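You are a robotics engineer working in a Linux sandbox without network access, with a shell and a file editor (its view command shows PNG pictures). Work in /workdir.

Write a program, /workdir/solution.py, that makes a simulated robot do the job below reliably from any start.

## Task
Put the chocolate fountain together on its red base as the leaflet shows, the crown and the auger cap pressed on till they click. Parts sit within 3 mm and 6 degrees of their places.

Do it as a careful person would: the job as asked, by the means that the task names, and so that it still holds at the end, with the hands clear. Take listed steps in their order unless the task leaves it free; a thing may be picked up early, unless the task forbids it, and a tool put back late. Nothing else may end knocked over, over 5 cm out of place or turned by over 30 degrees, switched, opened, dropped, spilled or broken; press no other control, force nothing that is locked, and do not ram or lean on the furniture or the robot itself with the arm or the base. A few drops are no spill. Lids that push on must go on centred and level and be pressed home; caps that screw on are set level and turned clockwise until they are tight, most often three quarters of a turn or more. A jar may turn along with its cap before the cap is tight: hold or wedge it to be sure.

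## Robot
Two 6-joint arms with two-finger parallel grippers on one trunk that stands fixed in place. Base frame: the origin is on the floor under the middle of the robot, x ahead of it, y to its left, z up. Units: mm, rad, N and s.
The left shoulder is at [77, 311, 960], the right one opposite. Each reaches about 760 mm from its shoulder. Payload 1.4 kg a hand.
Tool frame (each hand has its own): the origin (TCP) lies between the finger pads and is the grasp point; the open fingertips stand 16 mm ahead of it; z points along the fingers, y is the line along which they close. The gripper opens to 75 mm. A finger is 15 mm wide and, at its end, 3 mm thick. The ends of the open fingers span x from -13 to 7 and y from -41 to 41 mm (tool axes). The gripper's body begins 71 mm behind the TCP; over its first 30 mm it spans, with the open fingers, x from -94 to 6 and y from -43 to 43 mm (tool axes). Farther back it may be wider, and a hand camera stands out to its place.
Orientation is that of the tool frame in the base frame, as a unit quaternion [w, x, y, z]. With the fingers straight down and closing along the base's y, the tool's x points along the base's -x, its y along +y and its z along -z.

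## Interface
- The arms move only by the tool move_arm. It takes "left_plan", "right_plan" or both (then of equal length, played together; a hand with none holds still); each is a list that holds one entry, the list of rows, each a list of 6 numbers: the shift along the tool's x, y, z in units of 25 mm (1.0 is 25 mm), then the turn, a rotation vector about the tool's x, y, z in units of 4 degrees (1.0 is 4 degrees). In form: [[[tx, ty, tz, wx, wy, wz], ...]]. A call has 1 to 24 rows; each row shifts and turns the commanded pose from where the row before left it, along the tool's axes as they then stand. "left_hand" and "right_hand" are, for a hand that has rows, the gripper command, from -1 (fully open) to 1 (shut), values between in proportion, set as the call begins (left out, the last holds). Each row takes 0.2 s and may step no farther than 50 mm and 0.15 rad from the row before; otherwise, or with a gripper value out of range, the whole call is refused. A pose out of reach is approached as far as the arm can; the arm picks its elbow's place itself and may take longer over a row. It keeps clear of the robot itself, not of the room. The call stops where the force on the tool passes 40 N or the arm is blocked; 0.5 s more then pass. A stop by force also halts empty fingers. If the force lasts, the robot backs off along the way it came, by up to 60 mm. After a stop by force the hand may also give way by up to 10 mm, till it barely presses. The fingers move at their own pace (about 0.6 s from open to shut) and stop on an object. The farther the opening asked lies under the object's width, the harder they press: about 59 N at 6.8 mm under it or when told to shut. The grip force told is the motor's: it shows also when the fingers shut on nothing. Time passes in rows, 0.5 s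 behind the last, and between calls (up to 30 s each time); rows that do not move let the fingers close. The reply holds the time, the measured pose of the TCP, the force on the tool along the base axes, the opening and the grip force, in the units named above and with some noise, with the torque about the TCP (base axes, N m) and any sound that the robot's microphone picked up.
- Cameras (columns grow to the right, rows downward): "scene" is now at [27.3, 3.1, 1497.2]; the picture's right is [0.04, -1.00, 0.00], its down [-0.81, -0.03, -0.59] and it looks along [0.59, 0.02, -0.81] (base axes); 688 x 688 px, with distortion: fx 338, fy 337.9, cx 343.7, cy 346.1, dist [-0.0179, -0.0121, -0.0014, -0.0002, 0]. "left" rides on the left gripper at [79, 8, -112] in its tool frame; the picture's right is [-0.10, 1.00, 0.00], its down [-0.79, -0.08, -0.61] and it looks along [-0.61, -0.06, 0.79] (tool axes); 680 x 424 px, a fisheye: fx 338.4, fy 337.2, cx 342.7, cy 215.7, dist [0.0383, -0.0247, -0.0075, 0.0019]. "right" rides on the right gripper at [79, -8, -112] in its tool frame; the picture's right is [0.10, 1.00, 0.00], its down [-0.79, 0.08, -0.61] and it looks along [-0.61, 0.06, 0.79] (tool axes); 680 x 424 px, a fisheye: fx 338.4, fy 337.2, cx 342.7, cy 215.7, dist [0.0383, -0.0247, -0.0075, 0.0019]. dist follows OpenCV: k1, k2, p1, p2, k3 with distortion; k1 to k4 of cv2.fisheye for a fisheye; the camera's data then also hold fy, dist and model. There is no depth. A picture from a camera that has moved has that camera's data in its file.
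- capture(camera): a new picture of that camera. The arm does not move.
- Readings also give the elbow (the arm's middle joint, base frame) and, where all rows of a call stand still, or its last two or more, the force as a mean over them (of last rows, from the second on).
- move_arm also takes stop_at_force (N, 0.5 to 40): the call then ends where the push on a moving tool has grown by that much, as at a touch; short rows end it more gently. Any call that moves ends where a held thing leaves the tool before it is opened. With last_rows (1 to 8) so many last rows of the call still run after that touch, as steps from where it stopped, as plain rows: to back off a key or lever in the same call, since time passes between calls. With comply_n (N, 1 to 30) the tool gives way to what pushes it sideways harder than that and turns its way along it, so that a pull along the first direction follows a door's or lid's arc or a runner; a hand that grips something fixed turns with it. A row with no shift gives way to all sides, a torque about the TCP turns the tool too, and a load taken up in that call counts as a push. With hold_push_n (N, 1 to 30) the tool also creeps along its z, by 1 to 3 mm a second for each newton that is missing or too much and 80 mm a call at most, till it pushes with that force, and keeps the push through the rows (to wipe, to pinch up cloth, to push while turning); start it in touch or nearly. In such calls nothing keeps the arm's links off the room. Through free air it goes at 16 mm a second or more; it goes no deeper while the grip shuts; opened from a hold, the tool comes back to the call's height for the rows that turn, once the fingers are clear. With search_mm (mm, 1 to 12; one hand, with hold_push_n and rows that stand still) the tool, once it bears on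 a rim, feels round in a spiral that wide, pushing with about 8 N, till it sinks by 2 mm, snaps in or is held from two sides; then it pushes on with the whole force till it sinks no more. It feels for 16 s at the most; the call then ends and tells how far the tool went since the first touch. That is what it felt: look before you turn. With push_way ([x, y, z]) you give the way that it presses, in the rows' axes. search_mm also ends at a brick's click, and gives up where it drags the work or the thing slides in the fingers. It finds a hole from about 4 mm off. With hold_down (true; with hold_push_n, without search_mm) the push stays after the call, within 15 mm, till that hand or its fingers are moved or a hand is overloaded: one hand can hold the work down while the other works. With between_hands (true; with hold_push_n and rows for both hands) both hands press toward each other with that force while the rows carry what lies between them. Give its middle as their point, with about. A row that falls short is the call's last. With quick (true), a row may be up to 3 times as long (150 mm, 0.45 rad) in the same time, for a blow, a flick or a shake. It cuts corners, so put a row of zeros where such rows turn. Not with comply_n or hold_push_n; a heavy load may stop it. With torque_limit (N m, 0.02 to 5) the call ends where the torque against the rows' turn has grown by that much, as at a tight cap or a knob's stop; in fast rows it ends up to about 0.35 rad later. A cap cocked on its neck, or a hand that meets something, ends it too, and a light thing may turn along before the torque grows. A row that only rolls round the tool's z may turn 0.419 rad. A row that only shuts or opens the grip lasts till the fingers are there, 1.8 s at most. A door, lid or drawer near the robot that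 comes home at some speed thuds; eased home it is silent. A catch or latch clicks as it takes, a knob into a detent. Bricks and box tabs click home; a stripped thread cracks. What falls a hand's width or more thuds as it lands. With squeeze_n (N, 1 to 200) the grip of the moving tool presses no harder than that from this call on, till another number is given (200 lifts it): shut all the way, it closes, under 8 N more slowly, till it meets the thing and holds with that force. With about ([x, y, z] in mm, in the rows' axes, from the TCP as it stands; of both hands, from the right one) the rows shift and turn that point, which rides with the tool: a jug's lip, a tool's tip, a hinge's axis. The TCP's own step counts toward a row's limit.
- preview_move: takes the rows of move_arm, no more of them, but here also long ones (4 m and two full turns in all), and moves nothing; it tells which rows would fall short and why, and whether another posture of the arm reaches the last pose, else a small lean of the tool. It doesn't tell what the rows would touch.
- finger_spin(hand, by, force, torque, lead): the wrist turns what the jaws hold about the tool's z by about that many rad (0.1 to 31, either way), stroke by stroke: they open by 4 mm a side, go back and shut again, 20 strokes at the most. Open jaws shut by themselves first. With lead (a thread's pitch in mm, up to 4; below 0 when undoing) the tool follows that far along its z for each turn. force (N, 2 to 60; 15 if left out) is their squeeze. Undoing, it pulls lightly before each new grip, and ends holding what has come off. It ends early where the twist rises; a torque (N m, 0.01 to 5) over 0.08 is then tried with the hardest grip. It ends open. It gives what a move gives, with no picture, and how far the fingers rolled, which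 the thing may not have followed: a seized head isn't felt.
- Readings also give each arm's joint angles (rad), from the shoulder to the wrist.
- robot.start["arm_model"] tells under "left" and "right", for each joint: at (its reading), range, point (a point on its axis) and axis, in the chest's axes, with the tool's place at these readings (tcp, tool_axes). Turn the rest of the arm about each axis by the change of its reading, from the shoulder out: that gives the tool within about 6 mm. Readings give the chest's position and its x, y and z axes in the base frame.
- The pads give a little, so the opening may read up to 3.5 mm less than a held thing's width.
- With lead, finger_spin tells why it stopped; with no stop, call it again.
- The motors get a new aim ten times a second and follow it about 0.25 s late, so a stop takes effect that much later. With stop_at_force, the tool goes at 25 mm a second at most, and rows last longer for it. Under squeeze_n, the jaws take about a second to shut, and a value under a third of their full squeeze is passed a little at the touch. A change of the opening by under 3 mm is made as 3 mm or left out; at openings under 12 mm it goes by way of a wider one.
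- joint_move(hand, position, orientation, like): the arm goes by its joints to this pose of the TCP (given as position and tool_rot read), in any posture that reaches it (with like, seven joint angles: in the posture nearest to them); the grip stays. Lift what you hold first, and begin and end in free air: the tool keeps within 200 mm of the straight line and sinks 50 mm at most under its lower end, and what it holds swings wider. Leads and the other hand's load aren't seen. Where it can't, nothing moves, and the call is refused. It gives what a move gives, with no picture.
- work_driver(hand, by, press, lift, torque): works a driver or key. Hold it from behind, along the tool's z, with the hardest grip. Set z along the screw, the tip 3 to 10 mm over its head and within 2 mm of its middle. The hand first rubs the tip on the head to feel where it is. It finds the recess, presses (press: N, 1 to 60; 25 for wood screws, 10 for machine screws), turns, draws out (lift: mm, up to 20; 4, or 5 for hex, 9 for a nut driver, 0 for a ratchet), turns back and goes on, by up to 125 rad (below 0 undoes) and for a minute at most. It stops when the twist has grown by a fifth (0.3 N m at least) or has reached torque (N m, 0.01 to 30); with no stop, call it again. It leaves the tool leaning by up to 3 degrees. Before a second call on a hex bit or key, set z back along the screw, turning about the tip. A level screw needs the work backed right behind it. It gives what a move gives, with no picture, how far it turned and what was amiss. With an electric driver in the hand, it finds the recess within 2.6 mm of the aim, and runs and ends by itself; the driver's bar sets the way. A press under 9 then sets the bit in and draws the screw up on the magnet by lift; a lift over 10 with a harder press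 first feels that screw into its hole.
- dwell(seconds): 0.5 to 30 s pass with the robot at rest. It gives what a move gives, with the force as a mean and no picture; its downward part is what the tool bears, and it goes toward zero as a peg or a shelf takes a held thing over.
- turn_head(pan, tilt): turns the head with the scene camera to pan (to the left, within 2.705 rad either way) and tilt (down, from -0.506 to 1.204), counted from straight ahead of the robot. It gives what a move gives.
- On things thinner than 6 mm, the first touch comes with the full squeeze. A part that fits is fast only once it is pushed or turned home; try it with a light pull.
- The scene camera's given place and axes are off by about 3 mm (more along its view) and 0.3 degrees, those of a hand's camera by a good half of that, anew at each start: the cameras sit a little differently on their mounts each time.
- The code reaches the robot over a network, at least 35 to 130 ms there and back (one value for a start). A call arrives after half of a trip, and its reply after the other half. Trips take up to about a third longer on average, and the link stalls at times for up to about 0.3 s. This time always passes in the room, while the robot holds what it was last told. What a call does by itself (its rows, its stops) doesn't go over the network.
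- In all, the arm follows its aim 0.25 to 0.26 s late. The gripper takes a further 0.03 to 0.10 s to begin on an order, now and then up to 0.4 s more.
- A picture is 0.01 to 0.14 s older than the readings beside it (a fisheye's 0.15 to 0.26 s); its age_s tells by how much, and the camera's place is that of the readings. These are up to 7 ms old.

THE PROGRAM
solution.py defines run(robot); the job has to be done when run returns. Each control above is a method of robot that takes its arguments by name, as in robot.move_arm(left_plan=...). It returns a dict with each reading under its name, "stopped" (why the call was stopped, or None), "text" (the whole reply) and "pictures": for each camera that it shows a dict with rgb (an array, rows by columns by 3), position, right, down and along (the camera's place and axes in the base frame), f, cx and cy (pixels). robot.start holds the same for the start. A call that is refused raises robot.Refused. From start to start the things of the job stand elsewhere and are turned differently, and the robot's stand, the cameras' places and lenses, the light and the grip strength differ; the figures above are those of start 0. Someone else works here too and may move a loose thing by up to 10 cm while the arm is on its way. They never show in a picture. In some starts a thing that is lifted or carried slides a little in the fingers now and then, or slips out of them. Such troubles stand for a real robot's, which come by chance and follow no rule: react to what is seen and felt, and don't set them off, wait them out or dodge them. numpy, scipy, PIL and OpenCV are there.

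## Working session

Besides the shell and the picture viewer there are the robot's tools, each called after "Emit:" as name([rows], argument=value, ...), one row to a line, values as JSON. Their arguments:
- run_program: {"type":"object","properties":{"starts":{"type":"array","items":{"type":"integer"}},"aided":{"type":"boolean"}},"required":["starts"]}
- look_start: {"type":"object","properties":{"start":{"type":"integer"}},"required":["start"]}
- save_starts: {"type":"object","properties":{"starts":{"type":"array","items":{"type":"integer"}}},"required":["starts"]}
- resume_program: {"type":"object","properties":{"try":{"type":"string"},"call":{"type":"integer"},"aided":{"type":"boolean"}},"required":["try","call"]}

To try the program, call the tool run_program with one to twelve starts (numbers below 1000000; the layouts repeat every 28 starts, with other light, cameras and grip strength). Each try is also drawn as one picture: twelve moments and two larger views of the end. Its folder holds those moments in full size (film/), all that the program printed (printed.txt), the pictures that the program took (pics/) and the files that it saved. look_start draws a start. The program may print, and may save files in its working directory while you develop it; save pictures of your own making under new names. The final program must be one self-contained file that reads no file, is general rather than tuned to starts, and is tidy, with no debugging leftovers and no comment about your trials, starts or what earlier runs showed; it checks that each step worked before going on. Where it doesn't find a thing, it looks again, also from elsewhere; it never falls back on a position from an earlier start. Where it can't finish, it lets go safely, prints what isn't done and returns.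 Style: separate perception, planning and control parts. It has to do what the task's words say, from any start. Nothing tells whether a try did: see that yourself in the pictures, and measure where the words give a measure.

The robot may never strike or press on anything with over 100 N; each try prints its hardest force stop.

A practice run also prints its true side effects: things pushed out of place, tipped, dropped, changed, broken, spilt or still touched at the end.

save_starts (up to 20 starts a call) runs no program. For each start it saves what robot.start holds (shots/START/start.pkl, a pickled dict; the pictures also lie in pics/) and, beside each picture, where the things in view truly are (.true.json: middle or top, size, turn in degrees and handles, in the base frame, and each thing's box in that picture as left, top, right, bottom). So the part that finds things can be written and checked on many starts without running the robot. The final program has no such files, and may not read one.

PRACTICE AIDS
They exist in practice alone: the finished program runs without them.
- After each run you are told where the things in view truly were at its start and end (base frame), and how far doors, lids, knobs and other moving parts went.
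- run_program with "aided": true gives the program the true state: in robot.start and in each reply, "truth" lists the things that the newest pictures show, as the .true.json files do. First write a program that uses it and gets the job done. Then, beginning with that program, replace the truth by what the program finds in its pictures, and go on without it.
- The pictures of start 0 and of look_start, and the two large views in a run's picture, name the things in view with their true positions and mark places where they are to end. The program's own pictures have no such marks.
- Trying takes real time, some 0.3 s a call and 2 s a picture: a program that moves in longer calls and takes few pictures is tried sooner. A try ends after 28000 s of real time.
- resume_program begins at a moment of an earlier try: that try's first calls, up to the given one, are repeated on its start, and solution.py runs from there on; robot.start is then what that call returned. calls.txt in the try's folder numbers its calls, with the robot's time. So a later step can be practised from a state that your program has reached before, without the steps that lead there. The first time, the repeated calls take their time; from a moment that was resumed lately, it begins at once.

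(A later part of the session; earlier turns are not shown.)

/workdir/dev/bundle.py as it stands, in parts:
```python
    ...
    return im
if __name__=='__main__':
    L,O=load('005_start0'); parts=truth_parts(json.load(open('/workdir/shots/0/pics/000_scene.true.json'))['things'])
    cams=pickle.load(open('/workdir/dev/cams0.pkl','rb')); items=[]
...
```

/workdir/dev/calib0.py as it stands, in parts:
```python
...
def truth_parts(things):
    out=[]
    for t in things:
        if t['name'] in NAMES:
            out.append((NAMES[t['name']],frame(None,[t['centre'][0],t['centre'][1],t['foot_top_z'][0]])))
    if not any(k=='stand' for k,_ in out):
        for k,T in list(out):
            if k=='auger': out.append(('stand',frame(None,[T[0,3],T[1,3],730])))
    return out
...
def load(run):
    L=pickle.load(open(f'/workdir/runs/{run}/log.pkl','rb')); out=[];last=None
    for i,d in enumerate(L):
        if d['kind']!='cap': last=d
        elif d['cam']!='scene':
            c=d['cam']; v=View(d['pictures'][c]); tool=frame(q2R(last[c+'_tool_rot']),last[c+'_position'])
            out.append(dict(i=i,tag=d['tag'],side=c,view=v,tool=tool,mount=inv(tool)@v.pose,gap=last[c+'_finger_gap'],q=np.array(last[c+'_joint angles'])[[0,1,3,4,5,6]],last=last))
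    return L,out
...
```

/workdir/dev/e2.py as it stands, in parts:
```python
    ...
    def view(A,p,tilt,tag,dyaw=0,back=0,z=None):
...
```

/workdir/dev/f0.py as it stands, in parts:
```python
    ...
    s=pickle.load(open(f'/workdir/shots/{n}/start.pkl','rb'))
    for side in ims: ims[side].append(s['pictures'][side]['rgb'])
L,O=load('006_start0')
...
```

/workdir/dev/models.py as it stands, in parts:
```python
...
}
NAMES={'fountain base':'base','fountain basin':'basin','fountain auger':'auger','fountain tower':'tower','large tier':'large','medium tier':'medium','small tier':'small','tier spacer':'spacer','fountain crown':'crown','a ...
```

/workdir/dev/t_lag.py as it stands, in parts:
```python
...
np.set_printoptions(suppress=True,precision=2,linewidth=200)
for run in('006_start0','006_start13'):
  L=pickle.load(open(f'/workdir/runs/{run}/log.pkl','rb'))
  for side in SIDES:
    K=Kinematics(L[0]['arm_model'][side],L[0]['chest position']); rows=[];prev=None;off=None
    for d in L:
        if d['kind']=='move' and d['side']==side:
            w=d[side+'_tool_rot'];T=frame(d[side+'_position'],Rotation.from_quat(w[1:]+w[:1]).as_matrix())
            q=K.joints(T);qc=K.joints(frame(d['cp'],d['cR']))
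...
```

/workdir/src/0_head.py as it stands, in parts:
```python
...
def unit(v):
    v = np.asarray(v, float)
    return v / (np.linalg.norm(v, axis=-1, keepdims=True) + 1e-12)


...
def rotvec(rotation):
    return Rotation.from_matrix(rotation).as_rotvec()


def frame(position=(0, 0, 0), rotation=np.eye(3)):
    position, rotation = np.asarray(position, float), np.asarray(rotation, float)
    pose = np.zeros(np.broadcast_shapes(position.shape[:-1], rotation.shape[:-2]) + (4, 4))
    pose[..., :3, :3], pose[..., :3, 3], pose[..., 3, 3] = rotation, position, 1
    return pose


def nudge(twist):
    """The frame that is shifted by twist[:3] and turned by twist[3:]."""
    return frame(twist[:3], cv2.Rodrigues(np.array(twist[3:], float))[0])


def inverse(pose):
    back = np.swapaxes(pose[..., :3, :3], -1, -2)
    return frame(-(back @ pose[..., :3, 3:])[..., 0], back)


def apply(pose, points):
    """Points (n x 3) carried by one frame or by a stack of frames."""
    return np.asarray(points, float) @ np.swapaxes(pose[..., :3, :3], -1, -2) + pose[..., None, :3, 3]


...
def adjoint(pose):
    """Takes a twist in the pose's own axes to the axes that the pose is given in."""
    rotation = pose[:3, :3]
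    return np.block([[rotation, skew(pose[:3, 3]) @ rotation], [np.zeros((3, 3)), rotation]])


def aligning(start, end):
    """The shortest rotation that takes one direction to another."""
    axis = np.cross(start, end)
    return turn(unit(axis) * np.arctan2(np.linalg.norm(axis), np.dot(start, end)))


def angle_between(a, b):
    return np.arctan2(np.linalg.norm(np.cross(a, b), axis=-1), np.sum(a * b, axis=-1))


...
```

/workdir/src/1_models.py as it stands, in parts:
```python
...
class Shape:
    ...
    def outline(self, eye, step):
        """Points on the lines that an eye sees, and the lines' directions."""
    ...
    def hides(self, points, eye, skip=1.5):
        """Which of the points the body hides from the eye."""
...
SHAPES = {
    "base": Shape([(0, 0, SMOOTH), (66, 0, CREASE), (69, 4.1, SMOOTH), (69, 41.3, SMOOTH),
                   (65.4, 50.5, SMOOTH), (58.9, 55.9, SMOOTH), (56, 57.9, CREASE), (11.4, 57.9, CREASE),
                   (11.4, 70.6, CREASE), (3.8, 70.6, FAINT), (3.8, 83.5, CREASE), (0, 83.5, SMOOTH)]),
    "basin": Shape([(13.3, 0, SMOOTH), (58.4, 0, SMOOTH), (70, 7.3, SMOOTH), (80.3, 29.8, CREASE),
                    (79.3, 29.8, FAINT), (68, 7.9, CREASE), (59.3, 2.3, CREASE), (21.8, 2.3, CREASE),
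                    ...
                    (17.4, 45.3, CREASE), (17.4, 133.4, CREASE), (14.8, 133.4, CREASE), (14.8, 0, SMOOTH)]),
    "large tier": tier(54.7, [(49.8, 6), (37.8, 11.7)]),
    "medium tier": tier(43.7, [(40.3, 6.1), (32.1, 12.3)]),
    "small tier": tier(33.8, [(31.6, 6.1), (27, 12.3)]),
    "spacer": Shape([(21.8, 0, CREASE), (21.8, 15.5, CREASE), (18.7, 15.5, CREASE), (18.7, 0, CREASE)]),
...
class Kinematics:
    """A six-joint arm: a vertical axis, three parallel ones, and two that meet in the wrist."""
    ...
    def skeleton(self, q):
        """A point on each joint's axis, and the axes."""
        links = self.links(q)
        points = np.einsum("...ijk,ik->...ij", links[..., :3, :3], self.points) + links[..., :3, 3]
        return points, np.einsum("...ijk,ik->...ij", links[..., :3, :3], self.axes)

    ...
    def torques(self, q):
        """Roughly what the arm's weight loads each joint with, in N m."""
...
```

```bash
cd /workdir/src
cat >> 1_models.py <<'E'


def box(xs, ys, zs):
    return np.array(list(itertools.product(xs, ys, zs)), float)


def hand_pieces(gap):
    """The hand as convex pieces in the tool frame: two fingers, rail, motor, camera, bracket."""
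    finger = np.array([(7, 0, 16), (7, 3, 16), (-3, 0, 16), (-3, 3, 16), (-13, 0, 5), (-13, 4, 5),
                       (7, 0, -55), (7, 25, -52), (-64, 0, -47), (-64, 25, -52)]) + [0, gap / 2, 0]
    wide = max(46, gap / 2 + 25)
    return [finger, finger * [1, -1, 1],
            box((-94, 8), (-wide, wide), (-55, -95)), box((-74, -14), (-30, 30), (-95, -190)),
            box((67, 95), (-21, 21), (-100, -130)), box((-14, 70), (-10, 10), (-118, -140))]


def link_balls(kinematics, q):
    """Balls (centres, radii) round the arm from its shoulder to its wrist."""
    joints = kinematics.skeleton(q)[0]
    shares = np.linspace(0, 1, 6)[:, None]
    limbs = [joints[..., i, None, :] * (1 - shares) + joints[..., i + 1, None, :] * shares for i in (1, 2)]
    return np.concatenate(limbs + [joints[..., 4:5, :]], -2), np.r_[[55] * 6, [50] * 6, 58]
E
cat > 2_perception.py <<'E'


# ============================================================== Perception

class View:
    """A picture, its lens and its edges."""

    DIRECTIONS = 12

    def __init__(self, camera, picture):
        self.camera = camera
        axes = np.transpose([picture["right"], picture["down"], picture["along"]])
        self.given = frame(picture["position"], Rotation.from_matrix(axes).as_matrix())
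        self.focal = np.array([picture["f"], picture["fy"]])
        self.centre = np.array([picture["cx"], picture["cy"]])
        self.dist, self.fisheye = picture["dist"], picture["model"] == "fisheye"
        self.rgb = picture["rgb"].astype(np.float32)
        self.size = np.array(self.rgb.shape[1::-1])
        self.smooth = cv2.GaussianBlur(self.rgb, (0, 0), 0.6)
        self.edge_maps = {}

    def pixels(self, points):
        """Where points that are given in the camera's axes show."""
        k, (x, y, z) = self.dist, np.moveaxis(points, -1, 0)
        if self.fisheye:
            r = np.hypot(x, y) + 1e-9
            t = np.arctan2(r, z)
            gain = t * np.polyval([k[3], k[2], k[1], k[0], 1], t * t) / r
            return np.stack([x * gain, y * gain], -1) * self.focal + self.centre
        x, y = x / np.maximum(z, 1), y / np.maximum(z, 1)
        r2 = np.minimum(x * x + y * y, 3)
        gain = 1 + r2 * (k[0] + r2 * (k[1] + r2 * k[4]))
        return np.stack([x * gain + 2 * k[2] * x * y + k[3] * (r2 + 2 * x * x),
                         y * gain + k[2] * (r2 + 2 * y * y) + 2 * k[3] * x * y], -1) * self.focal + self.centre

    def shows(self, points):
        pixels = self.pixels(points)
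        inside = np.all((pixels > 4) & (pixels < self.size - 5), -1)
        return inside & (angle_between(points, UP) < 58 * DEG)

    def normals(self, points, tangents):
        along = unit(self.pixels(points + 0.1 * tangents) - self.pixels(points))
        return along[:, ::-1] * [-1, 1]

    def edge_map(self, slack):
        """For each direction, how much each pixel looks like an edge, give or take slack pixels."""
        if slack not in self.edge_maps:
            if slack:
                disc = cv2.getStructuringElement(cv2.MORPH_ELLIPSE, (2 * slack + 1,) * 2)
                maps = [cv2.GaussianBlur(cv2.dilate(m, disc), (0, 0), 0.6 * slack) for m in self.edge_map(0)]
            else:
                image = cv2.GaussianBlur(22 * np.sqrt(self.rgb + 8), (0, 0), 0.9)
                gx, gy = (cv2.Sobel(image, cv2.CV_32F, *d, scale=1 / 8) for d in ((1, 0), (0, 1)))
                xx, xy, yy = (cv2.transform(m, np.full((1, 3), 1 / 3)) for m in (gx * gx, gx * gy, gy * gy))
                power = xx + yy + 1e-6
                clear = np.sqrt(power) / (np.sqrt(power) + 4)
                maps = []
                for a in np.arange(self.DIRECTIONS) * np.pi / self.DIRECTIONS:
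                    c, s = np.float32(np.cos(a)), np.float32(np.sin(a))
                    share = (c * c * xx + 2 * c * s * xy + s * s * yy) / power
                    maps.append(clear * (np.square(np.square(share)) - 0.27))
            self.edge_maps[slack] = np.array(maps)
        return self.edge_maps[slack]

    def edginess(self, pixels, normals, slack=0):
        """The edge map's value for line points; pixels may hold many placings of the same points."""
        direction = np.rint(np.arctan2(normals[:, 1], normals[:, 0]) / np.pi * self.DIRECTIONS).astype(int)
        u, v = (np.clip(pixels[..., i] + 0.5, 0, self.size[i] - 1).astype(np.int32) for i in (0, 1))
        return self.edge_map(slack)[direction % self.DIRECTIONS, v, u]

    def nearest_edges(self, pixels, normals, reach):
        """How far along its normal each point has an edge, and the edge's strength."""
        step = 0.5
        offsets = np.arange(-reach - 1, reach + 1.01, step)
        tangents, profile = normals[:, ::-1] * [-1, 1], 0
        for aside in (-1.2, 0, 1.2):
            grid = (pixels + aside * tangents)[:, None] + offsets[:, None] * normals[:, None]
            profile = profile + cv2.remap(self.smooth, grid.astype(np.float32), None, cv2.INTER_CUBIC,
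                                          borderMode=cv2.BORDER_REPLICATE) / 3
        slope = np.sqrt(np.mean((profile[:, 2:] - profile[:, :-2]) ** 2, 2)) / (2 * step)
        a, b, c = slope[:, :-2], slope[:, 1:-1], slope[:, 2:]
        peak = (b >= a) & (b > c)
        offsets = offsets[2:-2] + peak * step * 0.5 * (a - c) / np.minimum(a - 2 * b + c, -1e-6)
        best = np.argmax(peak * b / (b + 6) * np.exp(-0.5 * (offsets / (0.6 * reach)) ** 2), 1)
        rows = np.arange(len(best))
        return offsets[rows, best], (b * peak)[rows, best]


class Belief:
    """A Gaussian over named blocks of numbers."""

    def __init__(self):
        self.mean, self.cov, self.blocks = np.zeros(0), np.zeros((0, 0)), {}

    def reset(self, name, sigma, mean=0.0):
        """Makes a block independent of the rest; sigma is a vector or a root of the covariance."""
        root = np.diag(sigma) if np.ndim(sigma) == 1 else sigma
        if name not in self.blocks:
            self.blocks[name] = np.arange(len(root)) + len(self.mean)
            self.mean, self.cov = np.pad(self.mean, (0, len(root))), np.pad(self.cov, (0, len(root)))
        self.fade(self.blocks[name], 0, root @ root.T)
        self.mean[self.blocks[name]] = mean

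    def fade(self, index, keep, noise):
        """Scales some of the numbers by keep and adds noise with the given covariance."""
        scale = np.ones(len(self.mean))
        scale[index] = keep
        self.mean, self.cov = self.mean * scale, self.cov * np.outer(scale, scale)
        self.cov[np.ix_(index, index)] += noise


class ArmState:
    """An arm's readings and a model of how its true pose differs from them.

    The errors are six rows of six: joint offsets, sag under load, play, slack that changes with
    the posture, and the misplacement of the arm's foot and of the camera on the hand."""

    SIGMA = np.array([np.array([1, 1, 1, 3.5, 1.5, 3.5]) * DEG,
                      np.array([0, 0.03, 0.08, 0.3, 0.7, 0]) * DEG,
                      np.array([0.08, 0.03, 0.03, 0.04, 0.05, 0.05]) * DEG,
                      np.array([0.05, 0.05, 0.05, 0.08, 0.08, 0.08]) * DEG,
                      [12, 12, 12, 0.3 * DEG, 0.8 * DEG, 0.3 * DEG],
                      [1.5, 1.5, 1.5, 0.25 * DEG, 0.25 * DEG, 0.25 * DEG]])
    USUAL = np.array([[0] * 6, [0, 0.04, 0, 0.4, 0.5, 0], [0.12, 0.01, 0.01, 0.02, 0.05, 0.05],
                      [0] * 6, [0] * 6, [0] * 6]) * DEG
    PLAY = 0.12 * DEG

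    def __init__(self, side, start, belief):
        self.side, self.belief = side, belief
        self.kinematics = Kinematics(start["arm_model"][side], start["chest position"])
        self.mount = inverse(self.kinematics.rest) @ View(side, start["pictures"][side]).given
        belief.reset(side, self.SIGMA.ravel(), self.USUAL.ravel())
        self.block = belief.blocks[side]
        self.q, self.lag = self.kinematics.at, np.zeros(6)
        self.read(start)

    def read(self, reply):
        w, x, y, z = reply[self.side + "_tool_rot"]
        self.gap = reply[self.side + "_finger_gap"]
        self.force = np.array(reply[self.side + "_force"])
        self.move_to(frame(reply[self.side + "_position"], Rotation.from_quat([x, y, z, w]).as_matrix()))

    def move_to(self, reading):
        q = self.kinematics.joints(reading)
        q = q if np.all(np.isfinite(q)) else self.q
        travel = q - self.q
        keep = np.exp(-np.abs(travel) / 0.2 - np.linalg.norm(travel) / 1.0)
        self.belief.fade(self.block[18:24], keep, np.diag((1 - keep ** 2) * self.SIGMA[3] ** 2))
        self.reading, self.q, self.lag = reading, q, np.clip(self.lag - travel / self.PLAY, -1, 1)
        self.load = self.kinematics.torques(q)
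        self.leftover = inverse(self.kinematics.tool(q)) @ reading

    def errors(self, mean, load, lag):
        """The joints' errors, and the frame by which the whole arm is misplaced."""
        offset, sag, play, slack, stand, _ = mean[self.block].reshape(6, 6)
        foot = frame(self.kinematics.foot)
        return offset + sag * load + play * lag + slack, foot @ nudge(stand) @ inverse(foot)

    def tool(self, mean):
        """The true pose of the tool, and how it twists with each number of the belief."""
        bent, stand = self.errors(mean, self.load, self.lag)
        points, axes = self.kinematics.skeleton(self.q + bent)
        screws = adjoint(stand) @ np.vstack([np.cross(points, axes).T, axes.T])
        jacobian = np.zeros((6, len(mean)))
        jacobian[:, self.block[:30]] = np.hstack([screws, screws * self.load, screws * self.lag, screws,
                                                  adjoint(frame(self.kinematics.foot))])
        return stand @ self.kinematics.tool(self.q + bent) @ self.leftover, jacobian

    def camera(self, mean):
        pose, jacobian = self.tool(mean)
        pose = pose @ self.mount @ nudge(mean[self.block[30:]])
        jacobian[:, self.block[30:]] = adjoint(pose)
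        return pose, jacobian

    def joints_for(self, pose):
        """What the joints read when the tool truly has the pose (or each of a stack of poses)."""
        bent, stand = self.errors(self.belief.mean, self.load, self.lag)
        return self.kinematics.joints(inverse(stand) @ pose) - bent

    def true_tool(self, q):
        bent, stand = self.errors(self.belief.mean, self.load, self.lag)
        return stand @ self.kinematics.tool(q + bent)


@dataclass(eq=False)
class Part:
    """A thing with a known shape that rests in the room, on another part or in a hand."""
    kind: str
    nominal: np.ndarray
    parent: object = None

    @property
    def shape(self):
        return SHAPES[self.kind]


@dataclass
class Fit:
    """How well a part's lines lie on a picture's edges."""
    points: int
    quality: float

    @property
    def good(self):
        return self.quality > 0.45 + 0.6 / np.sqrt(self.points)


class World:
    """What is known of the arms, the cameras and the parts."""

    SPACING = 3.0
    FEWEST = 14

    def __init__(self, start):
        self.belief, self.parts = Belief(), []
        self.belief.reset("scene", [3, 3, 10, 0.4 * DEG, 0.4 * DEG, 0.4 * DEG])
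        self.belief.reset("misfit", np.zeros(6))
        self.arms = {side: ArmState(side, start, self.belief) for side in SIDES}
        self.random = np.random.default_rng(0)

    def read(self, reply):
        for arm in self.arms.values():
            arm.read(reply)

    def put(self, part, pose, sigma, parent=None):
        """From now on the part is taken to rest on parent, at about this pose."""
        if part not in self.parts:
            self.parts.append(part)
        part.parent, part.nominal = parent, inverse(self.pose(parent)) @ pose
        self.belief.reset(part, sigma)

    def locate(self, thing, mean):
        """The pose of a part, a tool or a view's camera, with its jacobian."""
        if thing is None:
            return np.eye(4), np.zeros((6, len(mean)))
        if isinstance(thing, ArmState):
            return thing.tool(mean)
        if isinstance(thing, Part):
            pose, jacobian = self.locate(thing.parent, mean)
            block = self.belief.blocks[thing]
            pose = pose @ thing.nominal @ nudge(mean[block])
            jacobian[:, block] = adjoint(pose)
            return pose, jacobian
        if thing.camera in self.arms:
            return self.arms[thing.camera].camera(mean)
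        block, place = self.belief.blocks["scene"], frame(thing.given[:3, 3])
        jacobian = np.zeros((6, len(mean)))
        jacobian[:, block] = adjoint(place)
        return place @ nudge(mean[block]) @ inverse(place) @ thing.given, jacobian

    def pose(self, thing):
        return self.locate(thing, self.belief.mean)[0]

    def hider(self, eye):
        """A function that tells which points the parts and the arms hide from the eye."""
        bodies = [(part.shape, inverse(self.pose(part))) for part in self.parts]
        hulls, balls = [], []
        for arm in self.arms.values():
            tool = self.pose(arm)
            for piece in hand_pieces(arm.gap):
                planes = ConvexHull(apply(tool, piece)).equations - [0, 0, 0, 1.5]
                if np.max(planes @ np.r_[eye, 1]) > 0:
                    hulls.append(planes)
            balls += zip(*link_balls(arm.kinematics, arm.q))

        def hidden(points):
            rays = points - eye
            result = np.zeros(len(points), bool)

            def passes(centre, radius):
                share = np.clip(rays @ (centre - eye) / np.sum(rays * rays, 1), 0, 1)
                return np.linalg.norm(eye + share[:, None] * rays - centre, axis=1) < radius

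            for centre, radius in balls:
                result |= passes(centre, radius)
            for shape, back in bodies:
                middle = apply(inverse(back), [UP * shape.height / 2])[0]
                near = ~result & passes(middle, np.hypot(shape.radius, shape.height / 2))
                if near.any():
                    result[near] = shape.hides(apply(back, points[near]), apply(back, [eye])[0])
            for planes in hulls:
                a, b = points @ planes[:, :3].T + planes[:, 3], planes @ np.r_[eye, 1]
                share = a / np.where(a == b, 1e-9, a - b)
                result |= np.where(a > b, share, 0).max(1).clip(0) < np.where(a < b, share, 1).min(1).clip(None, 1)
            return result

        return hidden

    def lines(self, view, part, hidden):
        """The points of the part's lines that the view should show, and their directions."""
        pose = self.pose(part)
        seen = inverse(self.pose(view)) @ pose
        eye = inverse(seen)[:3, 3]
        points, tangents = part.shape.outline(eye, self.SPACING * np.linalg.norm(eye) / view.focal[0])
        keep = view.shows(apply(seen, points))
        keep[keep] = ~hidden(apply(pose, points[keep]))
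        return points[keep], tangents[keep]

    def project(self, view, part, points, tangents, mean):
        """Pixels and normals of line points, how they move with the part's twist, and that twist's jacobian."""
        (camera, camera_jacobian), (pose, jacobian) = self.locate(view, mean), self.locate(part, mean)
        misfit = self.belief.blocks["misfit"]
        jacobian = adjoint(inverse(pose)) @ (jacobian - camera_jacobian)
        jacobian[:, misfit] = np.eye(6)
        seen = inverse(camera) @ pose @ nudge(mean[misfit])
        spots = apply(seen, points)
        pixels = view.pixels(spots)
        shift = np.stack([view.pixels(spots + 0.01 * axis) - pixels for axis in seen[:3, :3].T], -1) / 0.01
        motion = np.concatenate([shift, np.cross(points[:, None], shift)], -1)
        return pixels, view.normals(spots, tangents @ seen[:3, :3].T), motion, jacobian

    def search(self, view, pixels, normals, motion):
        """The likeliest placing of the lines on the edges, in units of the columns of motion."""
        pick = slice(None, None, 1 + len(pixels) // 120)
        pixels, normals, motion = pixels[pick], normals[pick], motion[pick]
        _, spread, modes = np.linalg.svd(np.einsum("nik,ni->nk", motion, normals), full_matrices=False)
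        spread /= np.sqrt(len(pixels))
        if spread[0] < 0.5:
            return np.zeros(6)
        motion = (motion @ modes.T).reshape(-1, 6).astype(np.float32)
        best, scatter = np.zeros((1, 6)), np.full(6, 1.4)
        for slack in [s for s in (2, 1) if spread[0] > 2 * s] + [0, 0]:
            count = int(np.clip(60 * np.prod(np.maximum(1, spread * scatter / (1 + slack))), 400, 12000))
            noise = self.random.normal(size=(count, 6)) * scatter * (spread > 0.3)
            trials = np.vstack([best, best[np.arange(count) % len(best)] + noise])
            placed = pixels.astype(np.float32) + (trials.astype(np.float32) @ motion.T).reshape(len(trials), -1, 2)
            score = view.edginess(placed, normals, slack).mean(1) - 0.004 * np.sum(trials ** 2, 1)
            best = trials[np.argsort(-score)[:4 + 12 * slack]]
            scatter = np.minimum(1, (0.5 + 0.6 * slack) / (spread + 1e-9))
        return best[0] @ modes

    def fit(self, view, part, hidden):
        """Fits a part's lines to the view. A good fit goes into the belief; None: it is not in sight."""
        belief = self.belief
        points, tangents = self.lines(view, part, hidden)
        if len(points) < self.FEWEST:
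            return None
        eye = (inverse(self.pose(part)) @ self.pose(view))[:3, 3] - points.mean(0)
        pixel, size = np.linalg.norm(eye) / view.focal[0], np.sqrt(points.var(0).sum())
        blurred = np.r_[0.15 * pixel, 0.15 * pixel, 0.25 * pixel * np.linalg.norm(eye) / size, [0.2 * pixel / size] * 3]
        belief.reset("misfit", adjoint(frame(points.mean(0), aligning(UP, unit(eye)))) * blurred)

        pixels, normals, motion, jacobian = self.project(view, part, points, tangents, belief.mean)
        variances, axes = np.linalg.eigh(jacobian @ belief.cov @ jacobian.T)
        sigmas = np.sqrt(np.maximum(variances, 1e-12))
        pull = axes @ (self.search(view, pixels, normals, motion @ (axes * sigmas)) / sigmas)
        mean = belief.mean + belief.cov @ jacobian.T @ pull
        for reach in (3, 2, 2, 1.5):
            pixels, normals, motion, jacobian = self.project(view, part, points, tangents, mean)
            offsets, strength = view.nearest_edges(pixels, normals, reach)
            across = np.einsum("nik,ni->nk", motion, normals)
            target = offsets + across @ jacobian @ (mean - belief.mean)
            spread, left = jacobian @ belief.cov @ jacobian.T, offsets
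            for _ in range(4):
                weight = strength ** 2 / (strength ** 2 + 16) / (1 + (3.5 * left / reach) ** 2) ** 2
                information = (across.T * weight) @ across
                damping = np.linalg.inv(np.eye(6) + information @ spread)
                pull = damping @ (across.T * weight) @ target
                left = target - across @ spread @ pull
            mean = belief.mean + belief.cov @ jacobian.T @ pull
        on_edge = (np.abs(left) < 0.8) & (strength > 2) & (
            view.edginess(pixels + offsets[:, None] * normals, normals) > 0.05)
        result = Fit(len(points), float(np.mean(on_edge)))
        result.surprise = float(pull @ spread @ pull)
        if result.good and result.surprise < 30:
            gain = belief.cov @ jacobian.T
            belief.mean, belief.cov = mean, belief.cov - gain @ damping @ information @ gain.T
            belief.cov = (belief.cov + belief.cov.T) / 2
        else:
            result.quality = min(result.quality, 0.45)
        return result

    def observe(self, view):
        """Fits every part in sight; returns a Fit for each."""
        if view.camera in self.arms:
            arm = self.arms[view.camera]
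            arm.move_to(view.given @ inverse(arm.mount))
        hidden = self.hider(self.pose(view)[:3, 3])
        counts = {part: len(self.lines(view, part, hidden)[0]) for part in self.parts}
        order = sorted((part for part in self.parts if counts[part] >= self.FEWEST), key=counts.get, reverse=True)
        prior, outcomes = (self.belief.mean, self.belief.cov), []
        for first in order[:3]:
            self.belief.mean, self.belief.cov = prior[0].copy(), prior[1].copy()
            fits = {part: self.fit(view, part, hidden) for part in sorted(order, key=lambda p: p is not first)}
            fits = {part: fit for part, fit in fits.items() if fit}
            support = sum(np.sqrt(fit.points) for fit in fits.values() if fit.good)
            outcomes.append((support, fits, self.belief.mean, self.belief.cov))
            if support >= 0.6 * sum(np.sqrt(fit.points) for fit in fits.values()):
                break
        if not outcomes:
            return {}
        _, fits, self.belief.mean, self.belief.cov = max(outcomes, key=lambda outcome: outcome[0])
        return fits
E
cd ../dev; cat > lib.py <<'E'
import glob,pickle,time,json,os,sys
for _f in sorted(glob.glob('/workdir/src/[0-8]_*.py')): exec(compile(open(_f).read(),_f,'exec'))
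np.set_printoptions(suppress=True,precision=2,linewidth=200)
NAMES={'fountain base':'base','fountain basin':'basin','fountain auger':'auger','fountain tower':'tower','large tier':'large tier','medium tier':'medium tier','small tier':'small tier','tier spacer':'spacer','fountain crown':'crown','auger cap':'cap'}
def truth_parts(things):
    out=[]
    for t in things:
        if t['name'] in NAMES:
            out.append((NAMES[t['name']],np.array([t['centre'][0],t['centre'][1],t['foot_top_z'][0]])))
            if t['name']=='fountain auger': out.append(('stand',np.array([t['centre'][0],t['centre'][1],730.])))
    return out
def overlay(world,view,fits=None,k=2,dots=True):
    im=cv2.resize((255*(view.rgb[...,::-1]/255.)**0.85).astype(np.uint8),None,fx=k,fy=k,interpolation=cv2.INTER_CUBIC)
    hidden=world.hider(world.pose(view)[:3,3]); labels=[]
    for p in world.parts:
        P,_=world.lines(view,p,hidden)
        if not len(P): continue
        uv=view.pixels(apply(inverse(world.pose(view))@world.pose(p),P)); f=(fits or {}).get(p)
        col=(0,255,255) if f is None else (255,0,255) if f.good else (0,0,255)
        if dots:
            for u in uv: cv2.circle(im,tuple(np.round(((u+.5)*k-.5)*8).astype(int)),5,col,-1,cv2.LINE_AA,3)
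        if f: labels.append((uv.mean(0)*k,'%.2f'%f.quality))
    if view.fisheye: im=np.ascontiguousarray(im[::-1,::-1])
    for u,t in labels:
        if view.fisheye: u=np.array(im.shape[1::-1])-u
        cv2.putText(im,t,tuple(u.astype(int)),0,0.45,(255,0,0),1,cv2.LINE_AA)
    return im
def sheet(ims,cols,path):
    h=max(i.shape[0] for i in ims);w=max(i.shape[1] for i in ims)
    ims=[cv2.copyMakeBorder(i,0,h-i.shape[0],0,w-i.shape[1],0) for i in ims]
    while len(ims)%cols: ims.append(np.zeros_like(ims[0]))
    cv2.imwrite(path,np.vstack([np.hstack(ims[i:i+cols]) for i in range(0,len(ims),cols)]))
E
cat > t_track.py <<'E'
from lib import *
run=sys.argv[1]; n=int(run.split('start')[1])
L=pickle.load(open(f'/workdir/runs/{run}/log.pkl','rb'))
W=World(L[0]); tp=truth_parts(json.load(open(f'/workdir/shots/{n}/pics/000_scene.true.json'))['things'])
rng=np.random.default_rng(0)
for k,p in tp: W.put(Part(k,None),frame(p+np.r_[rng.normal(size=2)*1.5,0]),[3,3,.3,.002,.002,0])
for i,d in enumerate(L[1:int(sys.argv[2])],1):
    if d['kind']!='cap': W.read(d); continue
    t=time.time(); v=View(d['cam'],d['pictures'][d['cam']]); c0=W.pose(v); fits=W.observe(v); c1=W.pose(v)
    print(i,d['cam'],'%.2fs'%(time.time()-t),(c1[:3,3]-c0[:3,3]).round(1),np.degrees(rotvec(c1[:3,:3]@c0[:3,:3].T)).round(2),' '.join('%s%s:%d/%.2f/%.0f'%('' if f.good else '!',p.kind[:4],f.points,f.quality,f.surprise) for p,f in fits.items()))
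    if len(sys.argv)>3 and i==int(sys.argv[3]): cv2.imwrite('a.png',overlay(W,v,fits))
for p,(k,t) in zip(W.parts,tp): print(k,W.pose(p)[:3,3]-t)
for s in SIDES: print(W.belief.mean[W.arms[s].block].reshape(6,6)/np.where(ArmState.SIGMA>.5,1,DEG))
E
export OMP_NUM_THREADS=1 OPENBLAS_NUM_THREADS=1; python3 t_track.py 006_start0 50
```

```text
3 scene 0.27s [ 0.2 -0.5 -1.2] [-0.16 -0.07  0.16] basi:213/0.73/0 base:133/0.84/0 larg:93/0.87/0 towe:87/0.68/0 crow:84/0.70/1 smal:78/0.74/1 medi:75/0.77/0 spac:54/0.78/0 spac:51/0.76/1 !auge:45/0.18/1 stan:23/0.74/0 cap:16/1.00/0
5 left 0.19s [-1.2  3.4 -7.9] [1.41 3.24 0.42] basi:398/0.64/1 base:221/0.60/2 !towe:172/0.45/1 crow:114/0.51/2 smal:113/0.53/7 spac:114/0.68/4 stan:47/0.79/2 !medi:40/0.30/0 cap:30/1.00/0 !auge:26/0.45/1
7 left 0.16s [2.8 4.6 1.1] [ 0.45  0.34 -0.56] basi:436/0.56/2 base:220/0.70/5 towe:141/0.59/1 spac:121/0.69/3 smal:108/0.76/2 !crow:118/0.45/1 spac:87/0.87/2 !auge:61/0.39/1 medi:57/0.60/2 stan:50/0.90/1 cap:22/1.00/0
9 left 0.16s [-0.5  1.3  1.1] [ 0.23  0.08 -0.24] basi:409/0.69/0 base:212/0.80/5 towe:164/0.68/3 crow:124/0.52/0 smal:109/0.78/2 spac:78/0.72/0 medi:63/0.73/1 stan:46/0.87/0 spac:46/0.93/1 cap:25/1.00/0 auge:24/0.67/0
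11 left 0.13s [1.1 0.8 0.1] [ 0.35  0.25 -0.27] basi:370/0.64/0 base:274/0.75/10 towe:233/0.69/1 medi:123/0.72/1 auge:71/0.61/0 stan:62/0.94/0 crow:14/0.93/0
13 left 0.17s [3.  0.3 0.6] [ 0.19 -0.01 -0.09] basi:315/0.67/3 larg:213/0.93/2 base:179/0.85/2 spac:98/0.68/0 smal:93/0.68/0 spac:81/0.63/0 towe:58/0.74/0 stan:43/0.91/0 auge:24/0.75/0 cap:17/1.00/0
15 left 0.15s [ 0.9 -0.   0.1] [0.03 0.03 0.04] basi:302/0.66/1 larg:212/0.95/0 base:197/0.88/1 spac:99/0.70/0 smal:91/0.67/0 spac:83/0.65/0 towe:52/0.56/0 stan:42/0.76/0 auge:24/0.96/0 cap:21/1.00/0
17 left 0.15s [ 0.8 -0.1  0.7] [0.21 0.08 0.04] basi:332/0.68/3 larg:213/0.96/1 base:178/0.89/1 spac:106/0.72/0 smal:91/0.65/0 spac:75/0.64/0 towe:65/0.63/0 stan:44/0.80/0 auge:24/0.67/0 cap:22/1.00/0
19 left 0.17s [ 0.8 -0.1 -0.2] [-0.01 -0.01 -0.02] basi:323/0.69/2 larg:208/0.94/0 base:186/0.85/0 spac:99/0.70/0 smal:90/0.66/0 spac:82/0.67/0 towe:60/0.65/0 stan:42/0.93/0 auge:24/0.62/0 cap:22/1.00/0
21 left 0.17s [ 0.5 -0.  -0.4] [-0.01 -0.06 -0.04] basi:319/0.68/1 larg:220/0.93/0 base:185/0.88/0 spac:102/0.69/0 smal:91/0.64/0 spac:79/0.67/0 towe:54/0.57/0 stan:44/0.80/0 auge:24/0.58/0 cap:22/1.00/0
23 left 0.17s [ 0.9 -0.1  0.5] [-0.13 -0.05 -0.04] basi:433/0.59/3 base:228/0.77/1 towe:172/0.59/0 crow:115/0.57/0 spac:102/0.71/1 spac:82/0.95/0 smal:64/0.77/1 stan:43/0.86/0 medi:32/0.91/0 cap:30/1.00/0 !auge:26/0.45/0
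25 left 0.08s [ 0.1 -0.1  0.7] [ 0.06 -0.22  0.02] basi:302/0.67/2 base:143/0.79/2 auge:41/0.73/0
27 left 0.17s [-0.1  0.3 -0.1] [ 0.09  0.12 -0.21] basi:379/0.66/1 base:211/0.80/2 spac:128/0.76/0 !crow:125/0.45/0 smal:122/0.80/1 towe:116/0.75/0 spac:113/0.73/0 medi:88/0.70/0 !auge:57/0.45/0 stan:48/0.88/0 cap:28/1.00/0
29 left 0.12s [ 0.5  0.1 -0.6] [-0.03 -0.13 -0.04] larg:229/0.97/1 basi:206/0.64/0 spac:120/0.82/0 smal:122/0.82/1 spac:115/0.78/0 base:45/1.00/0
31 left 0.18s [0.9 0.3 0.1] [ 0.02 -0.14  0.08] basi:472/0.70/2 base:195/0.79/1 spac:98/0.65/0 larg:91/1.00/0 smal:81/0.73/0 towe:79/0.57/0 spac:78/0.71/0 crow:55/0.62/0 !auge:50/0.34/0 medi:46/0.67/0 cap:23/1.00/0 stan:17/0.82/0
33 left 0.17s [ 0.2 -0.4 -0.1] [-0.09 -0.03  0.13] basi:466/0.63/8 base:181/0.77/3 larg:105/0.99/5 spac:93/0.63/0 smal:80/0.62/0 spac:78/0.74/0 towe:70/0.69/0 !crow:56/0.45/0 medi:51/0.55/0 !auge:50/0.38/0 cap:24/1.00/0 stan:17/0.65/0
35 left 0.19s [ 0.5  0.1 -0.3] [0.02 0.07 0.02] basi:475/0.67/1 base:198/0.81/0 spac:101/0.67/0 smal:85/0.67/0 towe:83/0.67/0 spac:81/0.77/0 larg:69/1.00/0 crow:61/0.61/0 !auge:50/0.44/0 medi:48/0.71/0 cap:22/1.00/0 stan:17/0.76/0
37 left 0.17s [ 0.3  0.  -0.1] [0.03 0.01 0.09] basi:471/0.65/3 base:196/0.84/0 spac:98/0.67/0 towe:86/0.60/0 smal:81/0.65/0 spac:78/0.77/0 larg:68/1.00/0 crow:62/0.56/0 !auge:50/0.42/0 medi:50/0.64/0 cap:22/1.00/0 stan:17/0.88/0
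39 left 0.17s [ 0.5  0.3 -0.1] [-0.04 -0.01  0.07] basi:476/0.65/1 base:198/0.77/1 larg:99/1.00/0 spac:101/0.65/0 smal:83/0.64/0 spac:78/0.79/0 towe:77/0.65/0 crow:52/0.65/0 medi:50/0.64/0 !auge:49/0.37/0 cap:24/1.00/0 stan:16/0.81/0
41 left 0.16s [-0.3  0.1 -0.2] [ 0.    0.04 -0.11] basi:356/0.68/1 base:206/0.87/0 !crow:131/0.45/0 smal:123/0.75/1 spac:120/0.68/0 spac:120/0.78/0 towe:108/0.71/0 larg:102/0.98/0 medi:88/0.65/0 stan:43/0.79/0 cap:29/1.00/0
43 left 0.13s [ 0.9 -0.3 -0. ] [-0.08 -0.13 -0.04] base:242/0.85/2 towe:201/0.68/0 crow:149/0.52/0 smal:109/0.76/0 medi:86/0.73/0 !auge:71/0.45/0 stan:56/0.88/0
45 left 0.18s [-0.4 -0.1 -0.2] [-0.05  0.18 -0.07] basi:259/0.73/1 base:227/0.88/1 larg:188/0.97/1 towe:173/0.69/1 crow:154/0.62/1 smal:140/0.92/1 spac:116/0.87/0 spac:118/0.91/0 medi:108/0.75/0 cap:29/1.00/0 stan:14/0.86/0
47 left 0.19s [-0.6  0.  -0.2] [ 0.04  0.02 -0.23] basi:344/0.72/0 base:225/0.91/3 crow:172/0.59/1 smal:158/0.92/0 larg:149/0.97/0 medi:129/0.78/0 spac:116/0.74/1 towe:100/0.73/1 spac:89/0.90/1 auge:48/0.69/0 stan:36/0.89/0 cap:30/1.00/0
49 left 0.15s [ 0.   0.2 -0.2] [-0.07  0.05  0.1 ] basi:297/0.68/0 larg:207/0.97/1 base:170/0.80/1 spac:87/0.69/0 smal:80/0.66/0 crow:78/0.56/0 spac:75/0.75/0 !towe:27/0.45/0 cap:22/1.00/0
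base [ 0.22  0.46 -0.02]
basin [-0.2   1.42 -0.17]
auger [ 0.06 -0.66  0.07]
stand [ 0.33 -0.57  0.06]
tower [-1.11 -0.69 -0.04]
large tier [-0.56  0.99  0.09]
spacer [-0.51  0.8   0.05]
medium tier [-0.62 -0.35 -0.11]
spacer [-1.22  0.79 -0.04]
small tier [-1.6   0.09 -0.  ]
crown [-1.25  0.17  0.07]
cap [-0.54  0.49  0.05]
[[ 0.01  0.22 -0.04  5.7   0.21  0.37]
 [ 0.    0.04 -0.    0.44  0.94  0.  ]
 [ 0.16  0.01  0.01  0.02  0.05  0.04]
 [ 0.03  0.01 -0.    0.01 -0.   -0.06]
 [21.82  1.18 -7.92  0.11 -0.93 -0.01]
 [ 0.85  1.   -0.64 -0.52  0.09 -0.01]]
[[0.   0.   0.   0.   0.   0.  ]
 [0.   0.04 0.   0.4  0.5  0.  ]
 [0.12 0.01 0.01 0.02 0.05 0.05]
 [0.   0.   0.   0.   0.   0.  ]
 [0.   0.   0.   0.   0.   0.  ]
 [0.   0.   0.   0.   0.   0.  ]]
```

```bash
cd /workdir/dev; cat > t_rows.py <<'E'
from lib import *
import collections
stat=collections.defaultdict(list)
def collect(W,v,fits):
    hidden=W.hider(W.pose(v)[:3,3])
    for p,f in fits.items():
        if f.quality<0.3: continue
        P,T=W.lines(v,p,hidden)
        if len(P)<14: continue
        m=W.belief.mean.copy(); m[W.belief.blocks['misfit']]=0
        uv,n,mo,_=W.project(v,p,P,T,m); o,st=v.nearest_edges(uv,n,2.); ed=v.edginess(uv+o[:,None]*n,n)
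        r=np.hypot(P[:,0],P[:,1]); rz=np.c_[r,P[:,2]]; sh=p.shape
        eye=(inverse(W.pose(p))@W.pose(v))[:3,3]; px=np.linalg.norm(eye)/338
        if px>1.2: continue
        ac=np.einsum('nik,ni->nk',mo,n); dr=(ac[:,:2]*P[:,:2]).sum(1)/r; dz=ac[:,2]
        for j in range(len(P)):
            if abs(T[j,2])<1e-6 and abs(T[j,:2]@P[j,:2])<1e-3:
                i=np.linalg.norm(sh.start-rz[j],axis=1).argmin()
                fr=[nn[0]*((eye[:2]@P[j,:2])/r[j]-r[j])+nn[1]*(eye[2]-P[j,2])>0 for nn in (sh.normal[i-1],sh.normal[i])]
                key=(p.kind,i,'crease' if all(fr) else 'rim')
            else:
                d=sh.end-sh.start; t=np.clip(((rz[j]-sh.start)*d).sum(1)/(d*d).sum(1),0,1)
                key=(p.kind,np.linalg.norm(sh.start+t[:,None]*d-rz[j],axis=1).argmin(),'side')
            stat[key].append((abs(o[j])<.8 and st[j]>2 and ed[j]>.05,o[j],st[j],dr[j],dz[j]))
if __name__=='__main__':
  for run in ('006_start0','006_start13','005_start0'):
    n=int(run.split('start')[1]); L=pickle.load(open(f'/workdir/runs/{run}/log.pkl','rb'))
    W=World(L[0]); tp=truth_parts(json.load(open(f'/workdir/shots/{n}/pics/000_scene.true.json'))['things'])
    for k,p in tp: W.put(Part(k,None),frame(p),[1,1,.3,.002,.002,0])
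    for i,d in enumerate(L[1:],1):
        if d['kind']!='cap': W.read(d); continue
        v=View(d['cam'],d['pictures'][d['cam']]); fits=W.observe(v)
        if i>12: collect(W,v,fits)
  for key in sorted(stat):
    a=np.array(stat[key],float)
    if len(a)<60: continue
    m=a[:,2]>2; A=a[m,3:]; x=np.zeros(2)
    for it in range(8):
        w=1/(1+((a[m,1]-A@x)/.6)**2)**2; x=np.linalg.solve((A.T*w)@A+np.eye(2)*(0.003*len(A)+1e-3),(A.T*w)@a[m,1])
    print(key[0],key[1],key[2],SHAPES[key[0]].start[key[1]],len(a),'hit %.2f'%a[:,0].mean(),'str %.0f'%np.median(a[:,2]),x)
E
export OMP_NUM_THREADS=1 OPENBLAS_NUM_THREADS=1; time python3 t_rows.py
```

```text
auger 1 rim [12.5  0. ] 237 hit 0.96 str 12 [0.19 0.13]
auger 1 side [12.5  0. ] 175 hit 0.69 str 10 [0.26 0.  ]
auger 2 crease [12.5 14.3] 260 hit 0.46 str 11 [-0.08  0.64]
auger 2 rim [12.5 14.3] 217 hit 0.25 str 7 [ 0.45 -0.4 ]
auger 4 side [  5. 122.] 518 hit 0.75 str 24 [-0.07  0.  ]
auger 5 crease [  5.  145.3] 186 hit 0.64 str 22 [-0.37 -0.11]
auger 5 rim [  5.  145.3] 144 hit 0.60 str 20 [-0.12  0.25]
auger 6 side [  3.1 145.3] 239 hit 0.61 str 22 [-0.07  0.  ]
auger 7 crease [  3.1 157.5] 180 hit 0.62 str 26 [-0.71 -0.42]
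auger 7 rim [  3.1 157.5] 249 hit 0.42 str 16 [-0.56  0.33]
base 1 rim [66.  0.] 305 hit 0.84 str 19 [0.65 0.66]
base 2 rim [69.   4.1] 1149 hit 0.80 str 15 [0.45 0.26]
base 2 side [69.   4.1] 957 hit 0.68 str 16 [0.25 0.  ]
base 3 rim [69.  41.3] 695 hit 0.76 str 28 [-0.29 -0.34]
base 3 side [69.  41.3] 225 hit 0.90 str 36 [0.16 0.06]
base 4 rim [65.4 50.5] 1644 hit 0.92 str 28 [ 0.14 -0.03]
base 4 side [65.4 50.5] 175 hit 0.86 str 17 [-0.01 -0.01]
base 5 rim [58.9 55.9] 467 hit 0.84 str 14 [-0.16  0.06]
base 5 side [58.9 55.9] 72 hit 0.88 str 19 [0.04 0.06]
base 6 crease [56.  57.9] 4324 hit 0.91 str 30 [ 0.04 -0.03]
base 6 rim [56.  57.9] 806 hit 0.85 str 19 [0.13 0.09]
base 7 crease [11.4 57.9] 527 hit 0.97 str 45 [0.17 0.49]
base 7 side [11.4 57.9] 346 hit 0.93 str 42 [0.36 0.  ]
base 8 crease [11.4 70.6] 540 hit 0.63 str 20 [-0.66 -0.42]
base 8 rim [11.4 70.6] 468 hit 0.97 str 39 [-0.03  0.05]
base 9 side [ 3.8 70.6] 364 hit 0.40 str 13 [0.21 0.  ]
base 10 crease [ 3.8 83.5] 262 hit 0.65 str 34 [-0.93 -0.64]
base 10 rim [ 3.8 83.5] 364 hit 0.39 str 13 [ 0.21 -0.21]
basin 0 rim [13.3  0. ] 118 hit 0.25 str 4 [0.19 0.12]
basin 2 rim [70.   7.3] 197 hit 0.95 str 20 [-0.01 -0.1 ]
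basin 2 side [70.   7.3] 137 hit 0.50 str 16 [ 0.16 -0.07]
basin 3 crease [80.3 29.8] 319 hit 0.61 str 15 [-0.07  0.27]
basin 3 rim [80.3 29.8] 3208 hit 0.43 str 27 [-0.19 -0.8 ]
basin 5 crease [68.   7.9] 2393 hit 0.89 str 16 [ 0.07 -0.04]
basin 6 crease [59.3  2.3] 2091 hit 0.86 str 22 [0.11 0.02]
basin 7 crease [21.8  2.3] 374 hit 0.84 str 15 [0.21 0.01]
basin 7 side [21.8  2.3] 336 hit 0.63 str 10 [0.38 0.  ]
basin 8 crease [21.8 27. ] 454 hit 0.12 str 7 [-0.32  1.52]
basin 8 rim [21.8 27. ] 551 hit 0.48 str 30 [-0.22 -0.23]
basin 9 crease [19. 27.] 478 hit 0.18 str 32 [0.37 1.64]
basin 9 rim [19. 27.] 398 hit 0.41 str 16 [-0.36 -0.63]
basin 10 crease [19.  12.3] 327 hit 0.45 str 14 [-0.66  1.97]
basin 11 crease [13.3 12.3] 258 hit 0.61 str 15 [-0.    0.29]
cap 1 rim [10.6  0. ] 588 hit 1.00 str 38 [-0.11 -0.07]
cap 1 side [10.6  0. ] 754 hit 1.00 str 36 [-0.01 -0.  ]
cap 2 rim [10.6 18.7] 547 hit 1.00 str 39 [ 0.   -0.07]
cap 2 side [10.6 18.7] 95 hit 1.00 str 42 [0.08 0.06]
cap 3 rim [ 7.9 22.5] 149 hit 1.00 str 43 [ 0.04 -0.03]
crown 0 rim [21.5  0. ] 383 hit 0.67 str 7 [-0.11 -0.09]
crown 1 side [21.5 12.7] 71 hit 0.76 str 28 [-0.01  0.01]
crown 2 crease [28.  23.6] 120 hit 0.72 str 19 [0.08 0.35]
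crown 2 rim [28.  23.6] 1514 hit 0.90 str 28 [0.03 0.03]
crown 3 crease [25.5 23.6] 1366 hit 0.87 str 48 [ 0.11 -0.53]
crown 3 rim [25.5 23.6] 114 hit 0.60 str 24 [0.18 0.32]
crown 4 crease [19.2 12.9] 925 hit 0.98 str 55 [0.03 0.12]
crown 5 crease [15.  12.9] 460 hit 0.92 str 64 [-0.06 -0.29]
crown 5 rim [15.  12.9] 297 hit 0.99 str 51 [ 0.09 -0.08]
crown 6 rim [15. 10.] 425 hit 0.38 str 64 [0.1  2.08]
crown 8 rim [18.3  0. ] 289 hit 0.28 str 5 [0.44 0.36]
large tier 0 rim [54.7  0. ] 4055 hit 0.98 str 25 [0.08 0.11]
large tier 0 side [54.7  0. ] 105 hit 0.96 str 25 [0.17 0.14]
large tier 1 rim [49.8  6. ] 675 hit 0.99 str 28 [ 0.49 -0.52]
large tier 3 crease [21.3 15.1] 781 hit 0.97 str 56 [ 0.09 -0.02]
large tier 3 side [21.3 15.1] 273 hit 0.58 str 19 [-0.37  0.  ]
large tier 4 crease [21.3 26.9] 801 hit 0.89 str 38 [-0.27 -0.76]
large tier 4 rim [21.3 26.9] 1197 hit 0.93 str 22 [-0.16  0.32]
large tier 5 crease [18.2 26.9] 994 hit 0.97 str 38 [ 0.15 -0.24]
large tier 5 rim [18.2 26.9] 697 hit 1.00 str 51 [0.09 0.12]
large tier 6 rim [18.2 12.9] 726 hit 0.84 str 26 [ 0.12 -0.18]
medium tier 0 rim [43.7  0. ] 1677 hit 0.99 str 22 [0.03 0.23]
medium tier 0 side [43.7  0. ] 122 hit 0.96 str 20 [0.19 0.11]
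medium tier 1 rim [40.3  6.1] 578 hit 0.95 str 21 [ 0.18 -0.23]
medium tier 3 crease [21.3 15.1] 611 hit 0.97 str 44 [ 0.05 -0.08]
medium tier 3 side [21.3 15.1] 205 hit 0.62 str 17 [-0.13 -0.  ]
medium tier 4 crease [21.3 26.9] 609 hit 0.81 str 30 [-0.32 -0.84]
medium tier 4 rim [21.3 26.9] 704 hit 0.79 str 18 [-0.01 -0.  ]
medium tier 5 crease [18.2 26.9] 600 hit 0.95 str 29 [ 0.11 -0.29]
medium tier 5 rim [18.2 26.9] 520 hit 1.00 str 39 [0.01 0.06]
medium tier 6 rim [18.2 12.9] 415 hit 0.87 str 24 [ 0.3  -0.35]
small tier 0 rim [33.8  0. ] 916 hit 0.99 str 24 [0.03 0.1 ]
small tier 1 rim [31.6  6.1] 210 hit 0.72 str 20 [ 0.33 -0.41]
small tier 3 crease [21.3 15.1] 311 hit 0.81 str 48 [ 0.05 -0.39]
small tier 3 side [21.3 15.1] 126 hit 0.80 str 48 [0.01 0.  ]
small tier 4 crease [21.3 26.9] 318 hit 0.95 str 62 [0.15 0.1 ]
small tier 4 rim [21.3 26.9] 605 hit 0.91 str 44 [ 0.18 -0.23]
small tier 5 crease [18.2 26.9] 504 hit 0.95 str 64 [-0.05  0.05]
small tier 5 rim [18.2 26.9] 291 hit 1.00 str 57 [ 0.   -0.04]
small tier 6 rim [18.2 12.9] 383 hit 0.78 str 19 [ 0.07 -0.17]
spacer 0 rim [21.8  0. ] 2180 hit 1.00 str 42 [-0.05  0.03]
spacer 0 side [21.8  0. ] 999 hit 0.99 str 37 [-0.04 -0.  ]
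spacer 1 crease [21.8 15.5] 2264 hit 0.45 str 10 [ 0.2 -0.1]
spacer 1 rim [21.8 15.5] 2830 hit 0.99 str 43 [ 0.02 -0.05]
spacer 2 crease [18.7 15.5] 2410 hit 0.50 str 21 [ 0.35 -0.6 ]
spacer 2 rim [18.7 15.5] 1982 hit 0.80 str 28 [-0.41 -0.7 ]
spacer 3 rim [18.7  0. ] 1784 hit 0.98 str 28 [-0.01  0.42]
stand 1 rim [27.8  0. ] 369 hit 0.97 str 27 [0.06 0.27]
stand 1 side [27.8  0. ] 83 hit 0.76 str 12 [-0.1  0. ]
stand 2 crease [27.8  9.7] 412 hit 0.94 str 30 [-0.04 -0.41]
stand 2 rim [27.8  9.7] 444 hit 0.82 str 11 [-0.07  0.15]
tower 0 rim [17.4  0. ] 418 hit 0.91 str 10 [ 0.01 -0.02]
tower 0 side [17.4  0. ] 625 hit 0.67 str 9 [ 0.11 -0.  ]
tower 2 rim [20.9 42.3] 784 hit 0.49 str 10 [-0.1  -0.28]
tower 2 side [20.9 42.3] 80 hit 0.93 str 22 [0.04 0.  ]
tower 3 crease [20.9 45.3] 796 hit 0.64 str 16 [-0.13 -0.19]
tower 3 rim [20.9 45.3] 339 hit 0.83 str 19 [-0.02  0.37]
tower 4 crease [17.4 45.3] 674 hit 0.56 str 11 [-0.03  0.28]
tower 4 side [17.4 45.3] 2638 hit 0.82 str 21 [0.1 0. ]
tower 5 crease [ 17.4 133.4] 809 hit 0.62 str 30 [-0.14 -0.17]
tower 5 rim [ 17.4 133.4] 1067 hit 0.33 str 28 [-0.19 -0.07]
tower 6 crease [ 14.8 133.4] 869 hit 0.95 str 52 [ 0.12 -0.1 ]
tower 6 rim [ 14.8 133.4] 695 hit 0.85 str 61 [0.12 0.42]
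real	0m42.496s
user	0m41.866s
sys	0m0.424s
```

```bash
cd /workdir/dev; cat > t_crop.py <<'E'
from lib import *
kind=sys.argv[1]; out=[]
for run in sys.argv[2].split(','):
    n=int(run.split('start')[1]); L=pickle.load(open(f'/workdir/runs/{run}/log.pkl','rb'))
    W=World(L[0]); tp=truth_parts(json.load(open(f'/workdir/shots/{n}/pics/000_scene.true.json'))['things'])
    for k,p in tp: W.put(Part(k,None),frame(p),[1,1,.3,.002,.002,0])
    part=[p for p in W.parts if p.kind==kind][0]
    for i,d in enumerate(L[1:],1):
        if d['kind']!='cap': W.read(d); continue
        v=View(d['cam'],d['pictures'][d['cam']]); fits=W.observe(v)
        if part in fits and v.fisheye and i>8:
            s=inverse(W.pose(v))@W.pose(part); P,_=W.lines(v,part,W.hider(W.pose(v)[:3,3])); uv=v.pixels(apply(s,P))
            lo=np.maximum(uv.min(0)-8,0).astype(int); hi=(uv.max(0)+8).astype(int); k=int(np.clip(520/(hi-lo).max(),2,8))
            ims=[overlay(W,v,None,k,dots)[::-1,::-1][lo[1]*k:hi[1]*k,lo[0]*k:hi[0]*k][::-1,::-1] for dots in (False,True)]
            out.append((len(P)/np.linalg.norm(s[:3,3]),np.degrees(np.arcsin(unit(inverse(s)[:3,3])[2])),[np.ascontiguousarray(i) for i in ims]))
out.sort(key=lambda o:-o[0]); pick=[]
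for o in out:
    if all(abs(o[1]-p[1])>8 for p in pick): pick.append(o)
print([round(p[1]) for p in pick]); sheet([i for p in pick[:3] for i in p[2]],2,'a.png')
E
export OMP_NUM_THREADS=1 OPENBLAS_NUM_THREADS=1; python3 t_crop.py basin 006_start0,005_start0
```

```text
[42, 57, 21, 33, 11]
```

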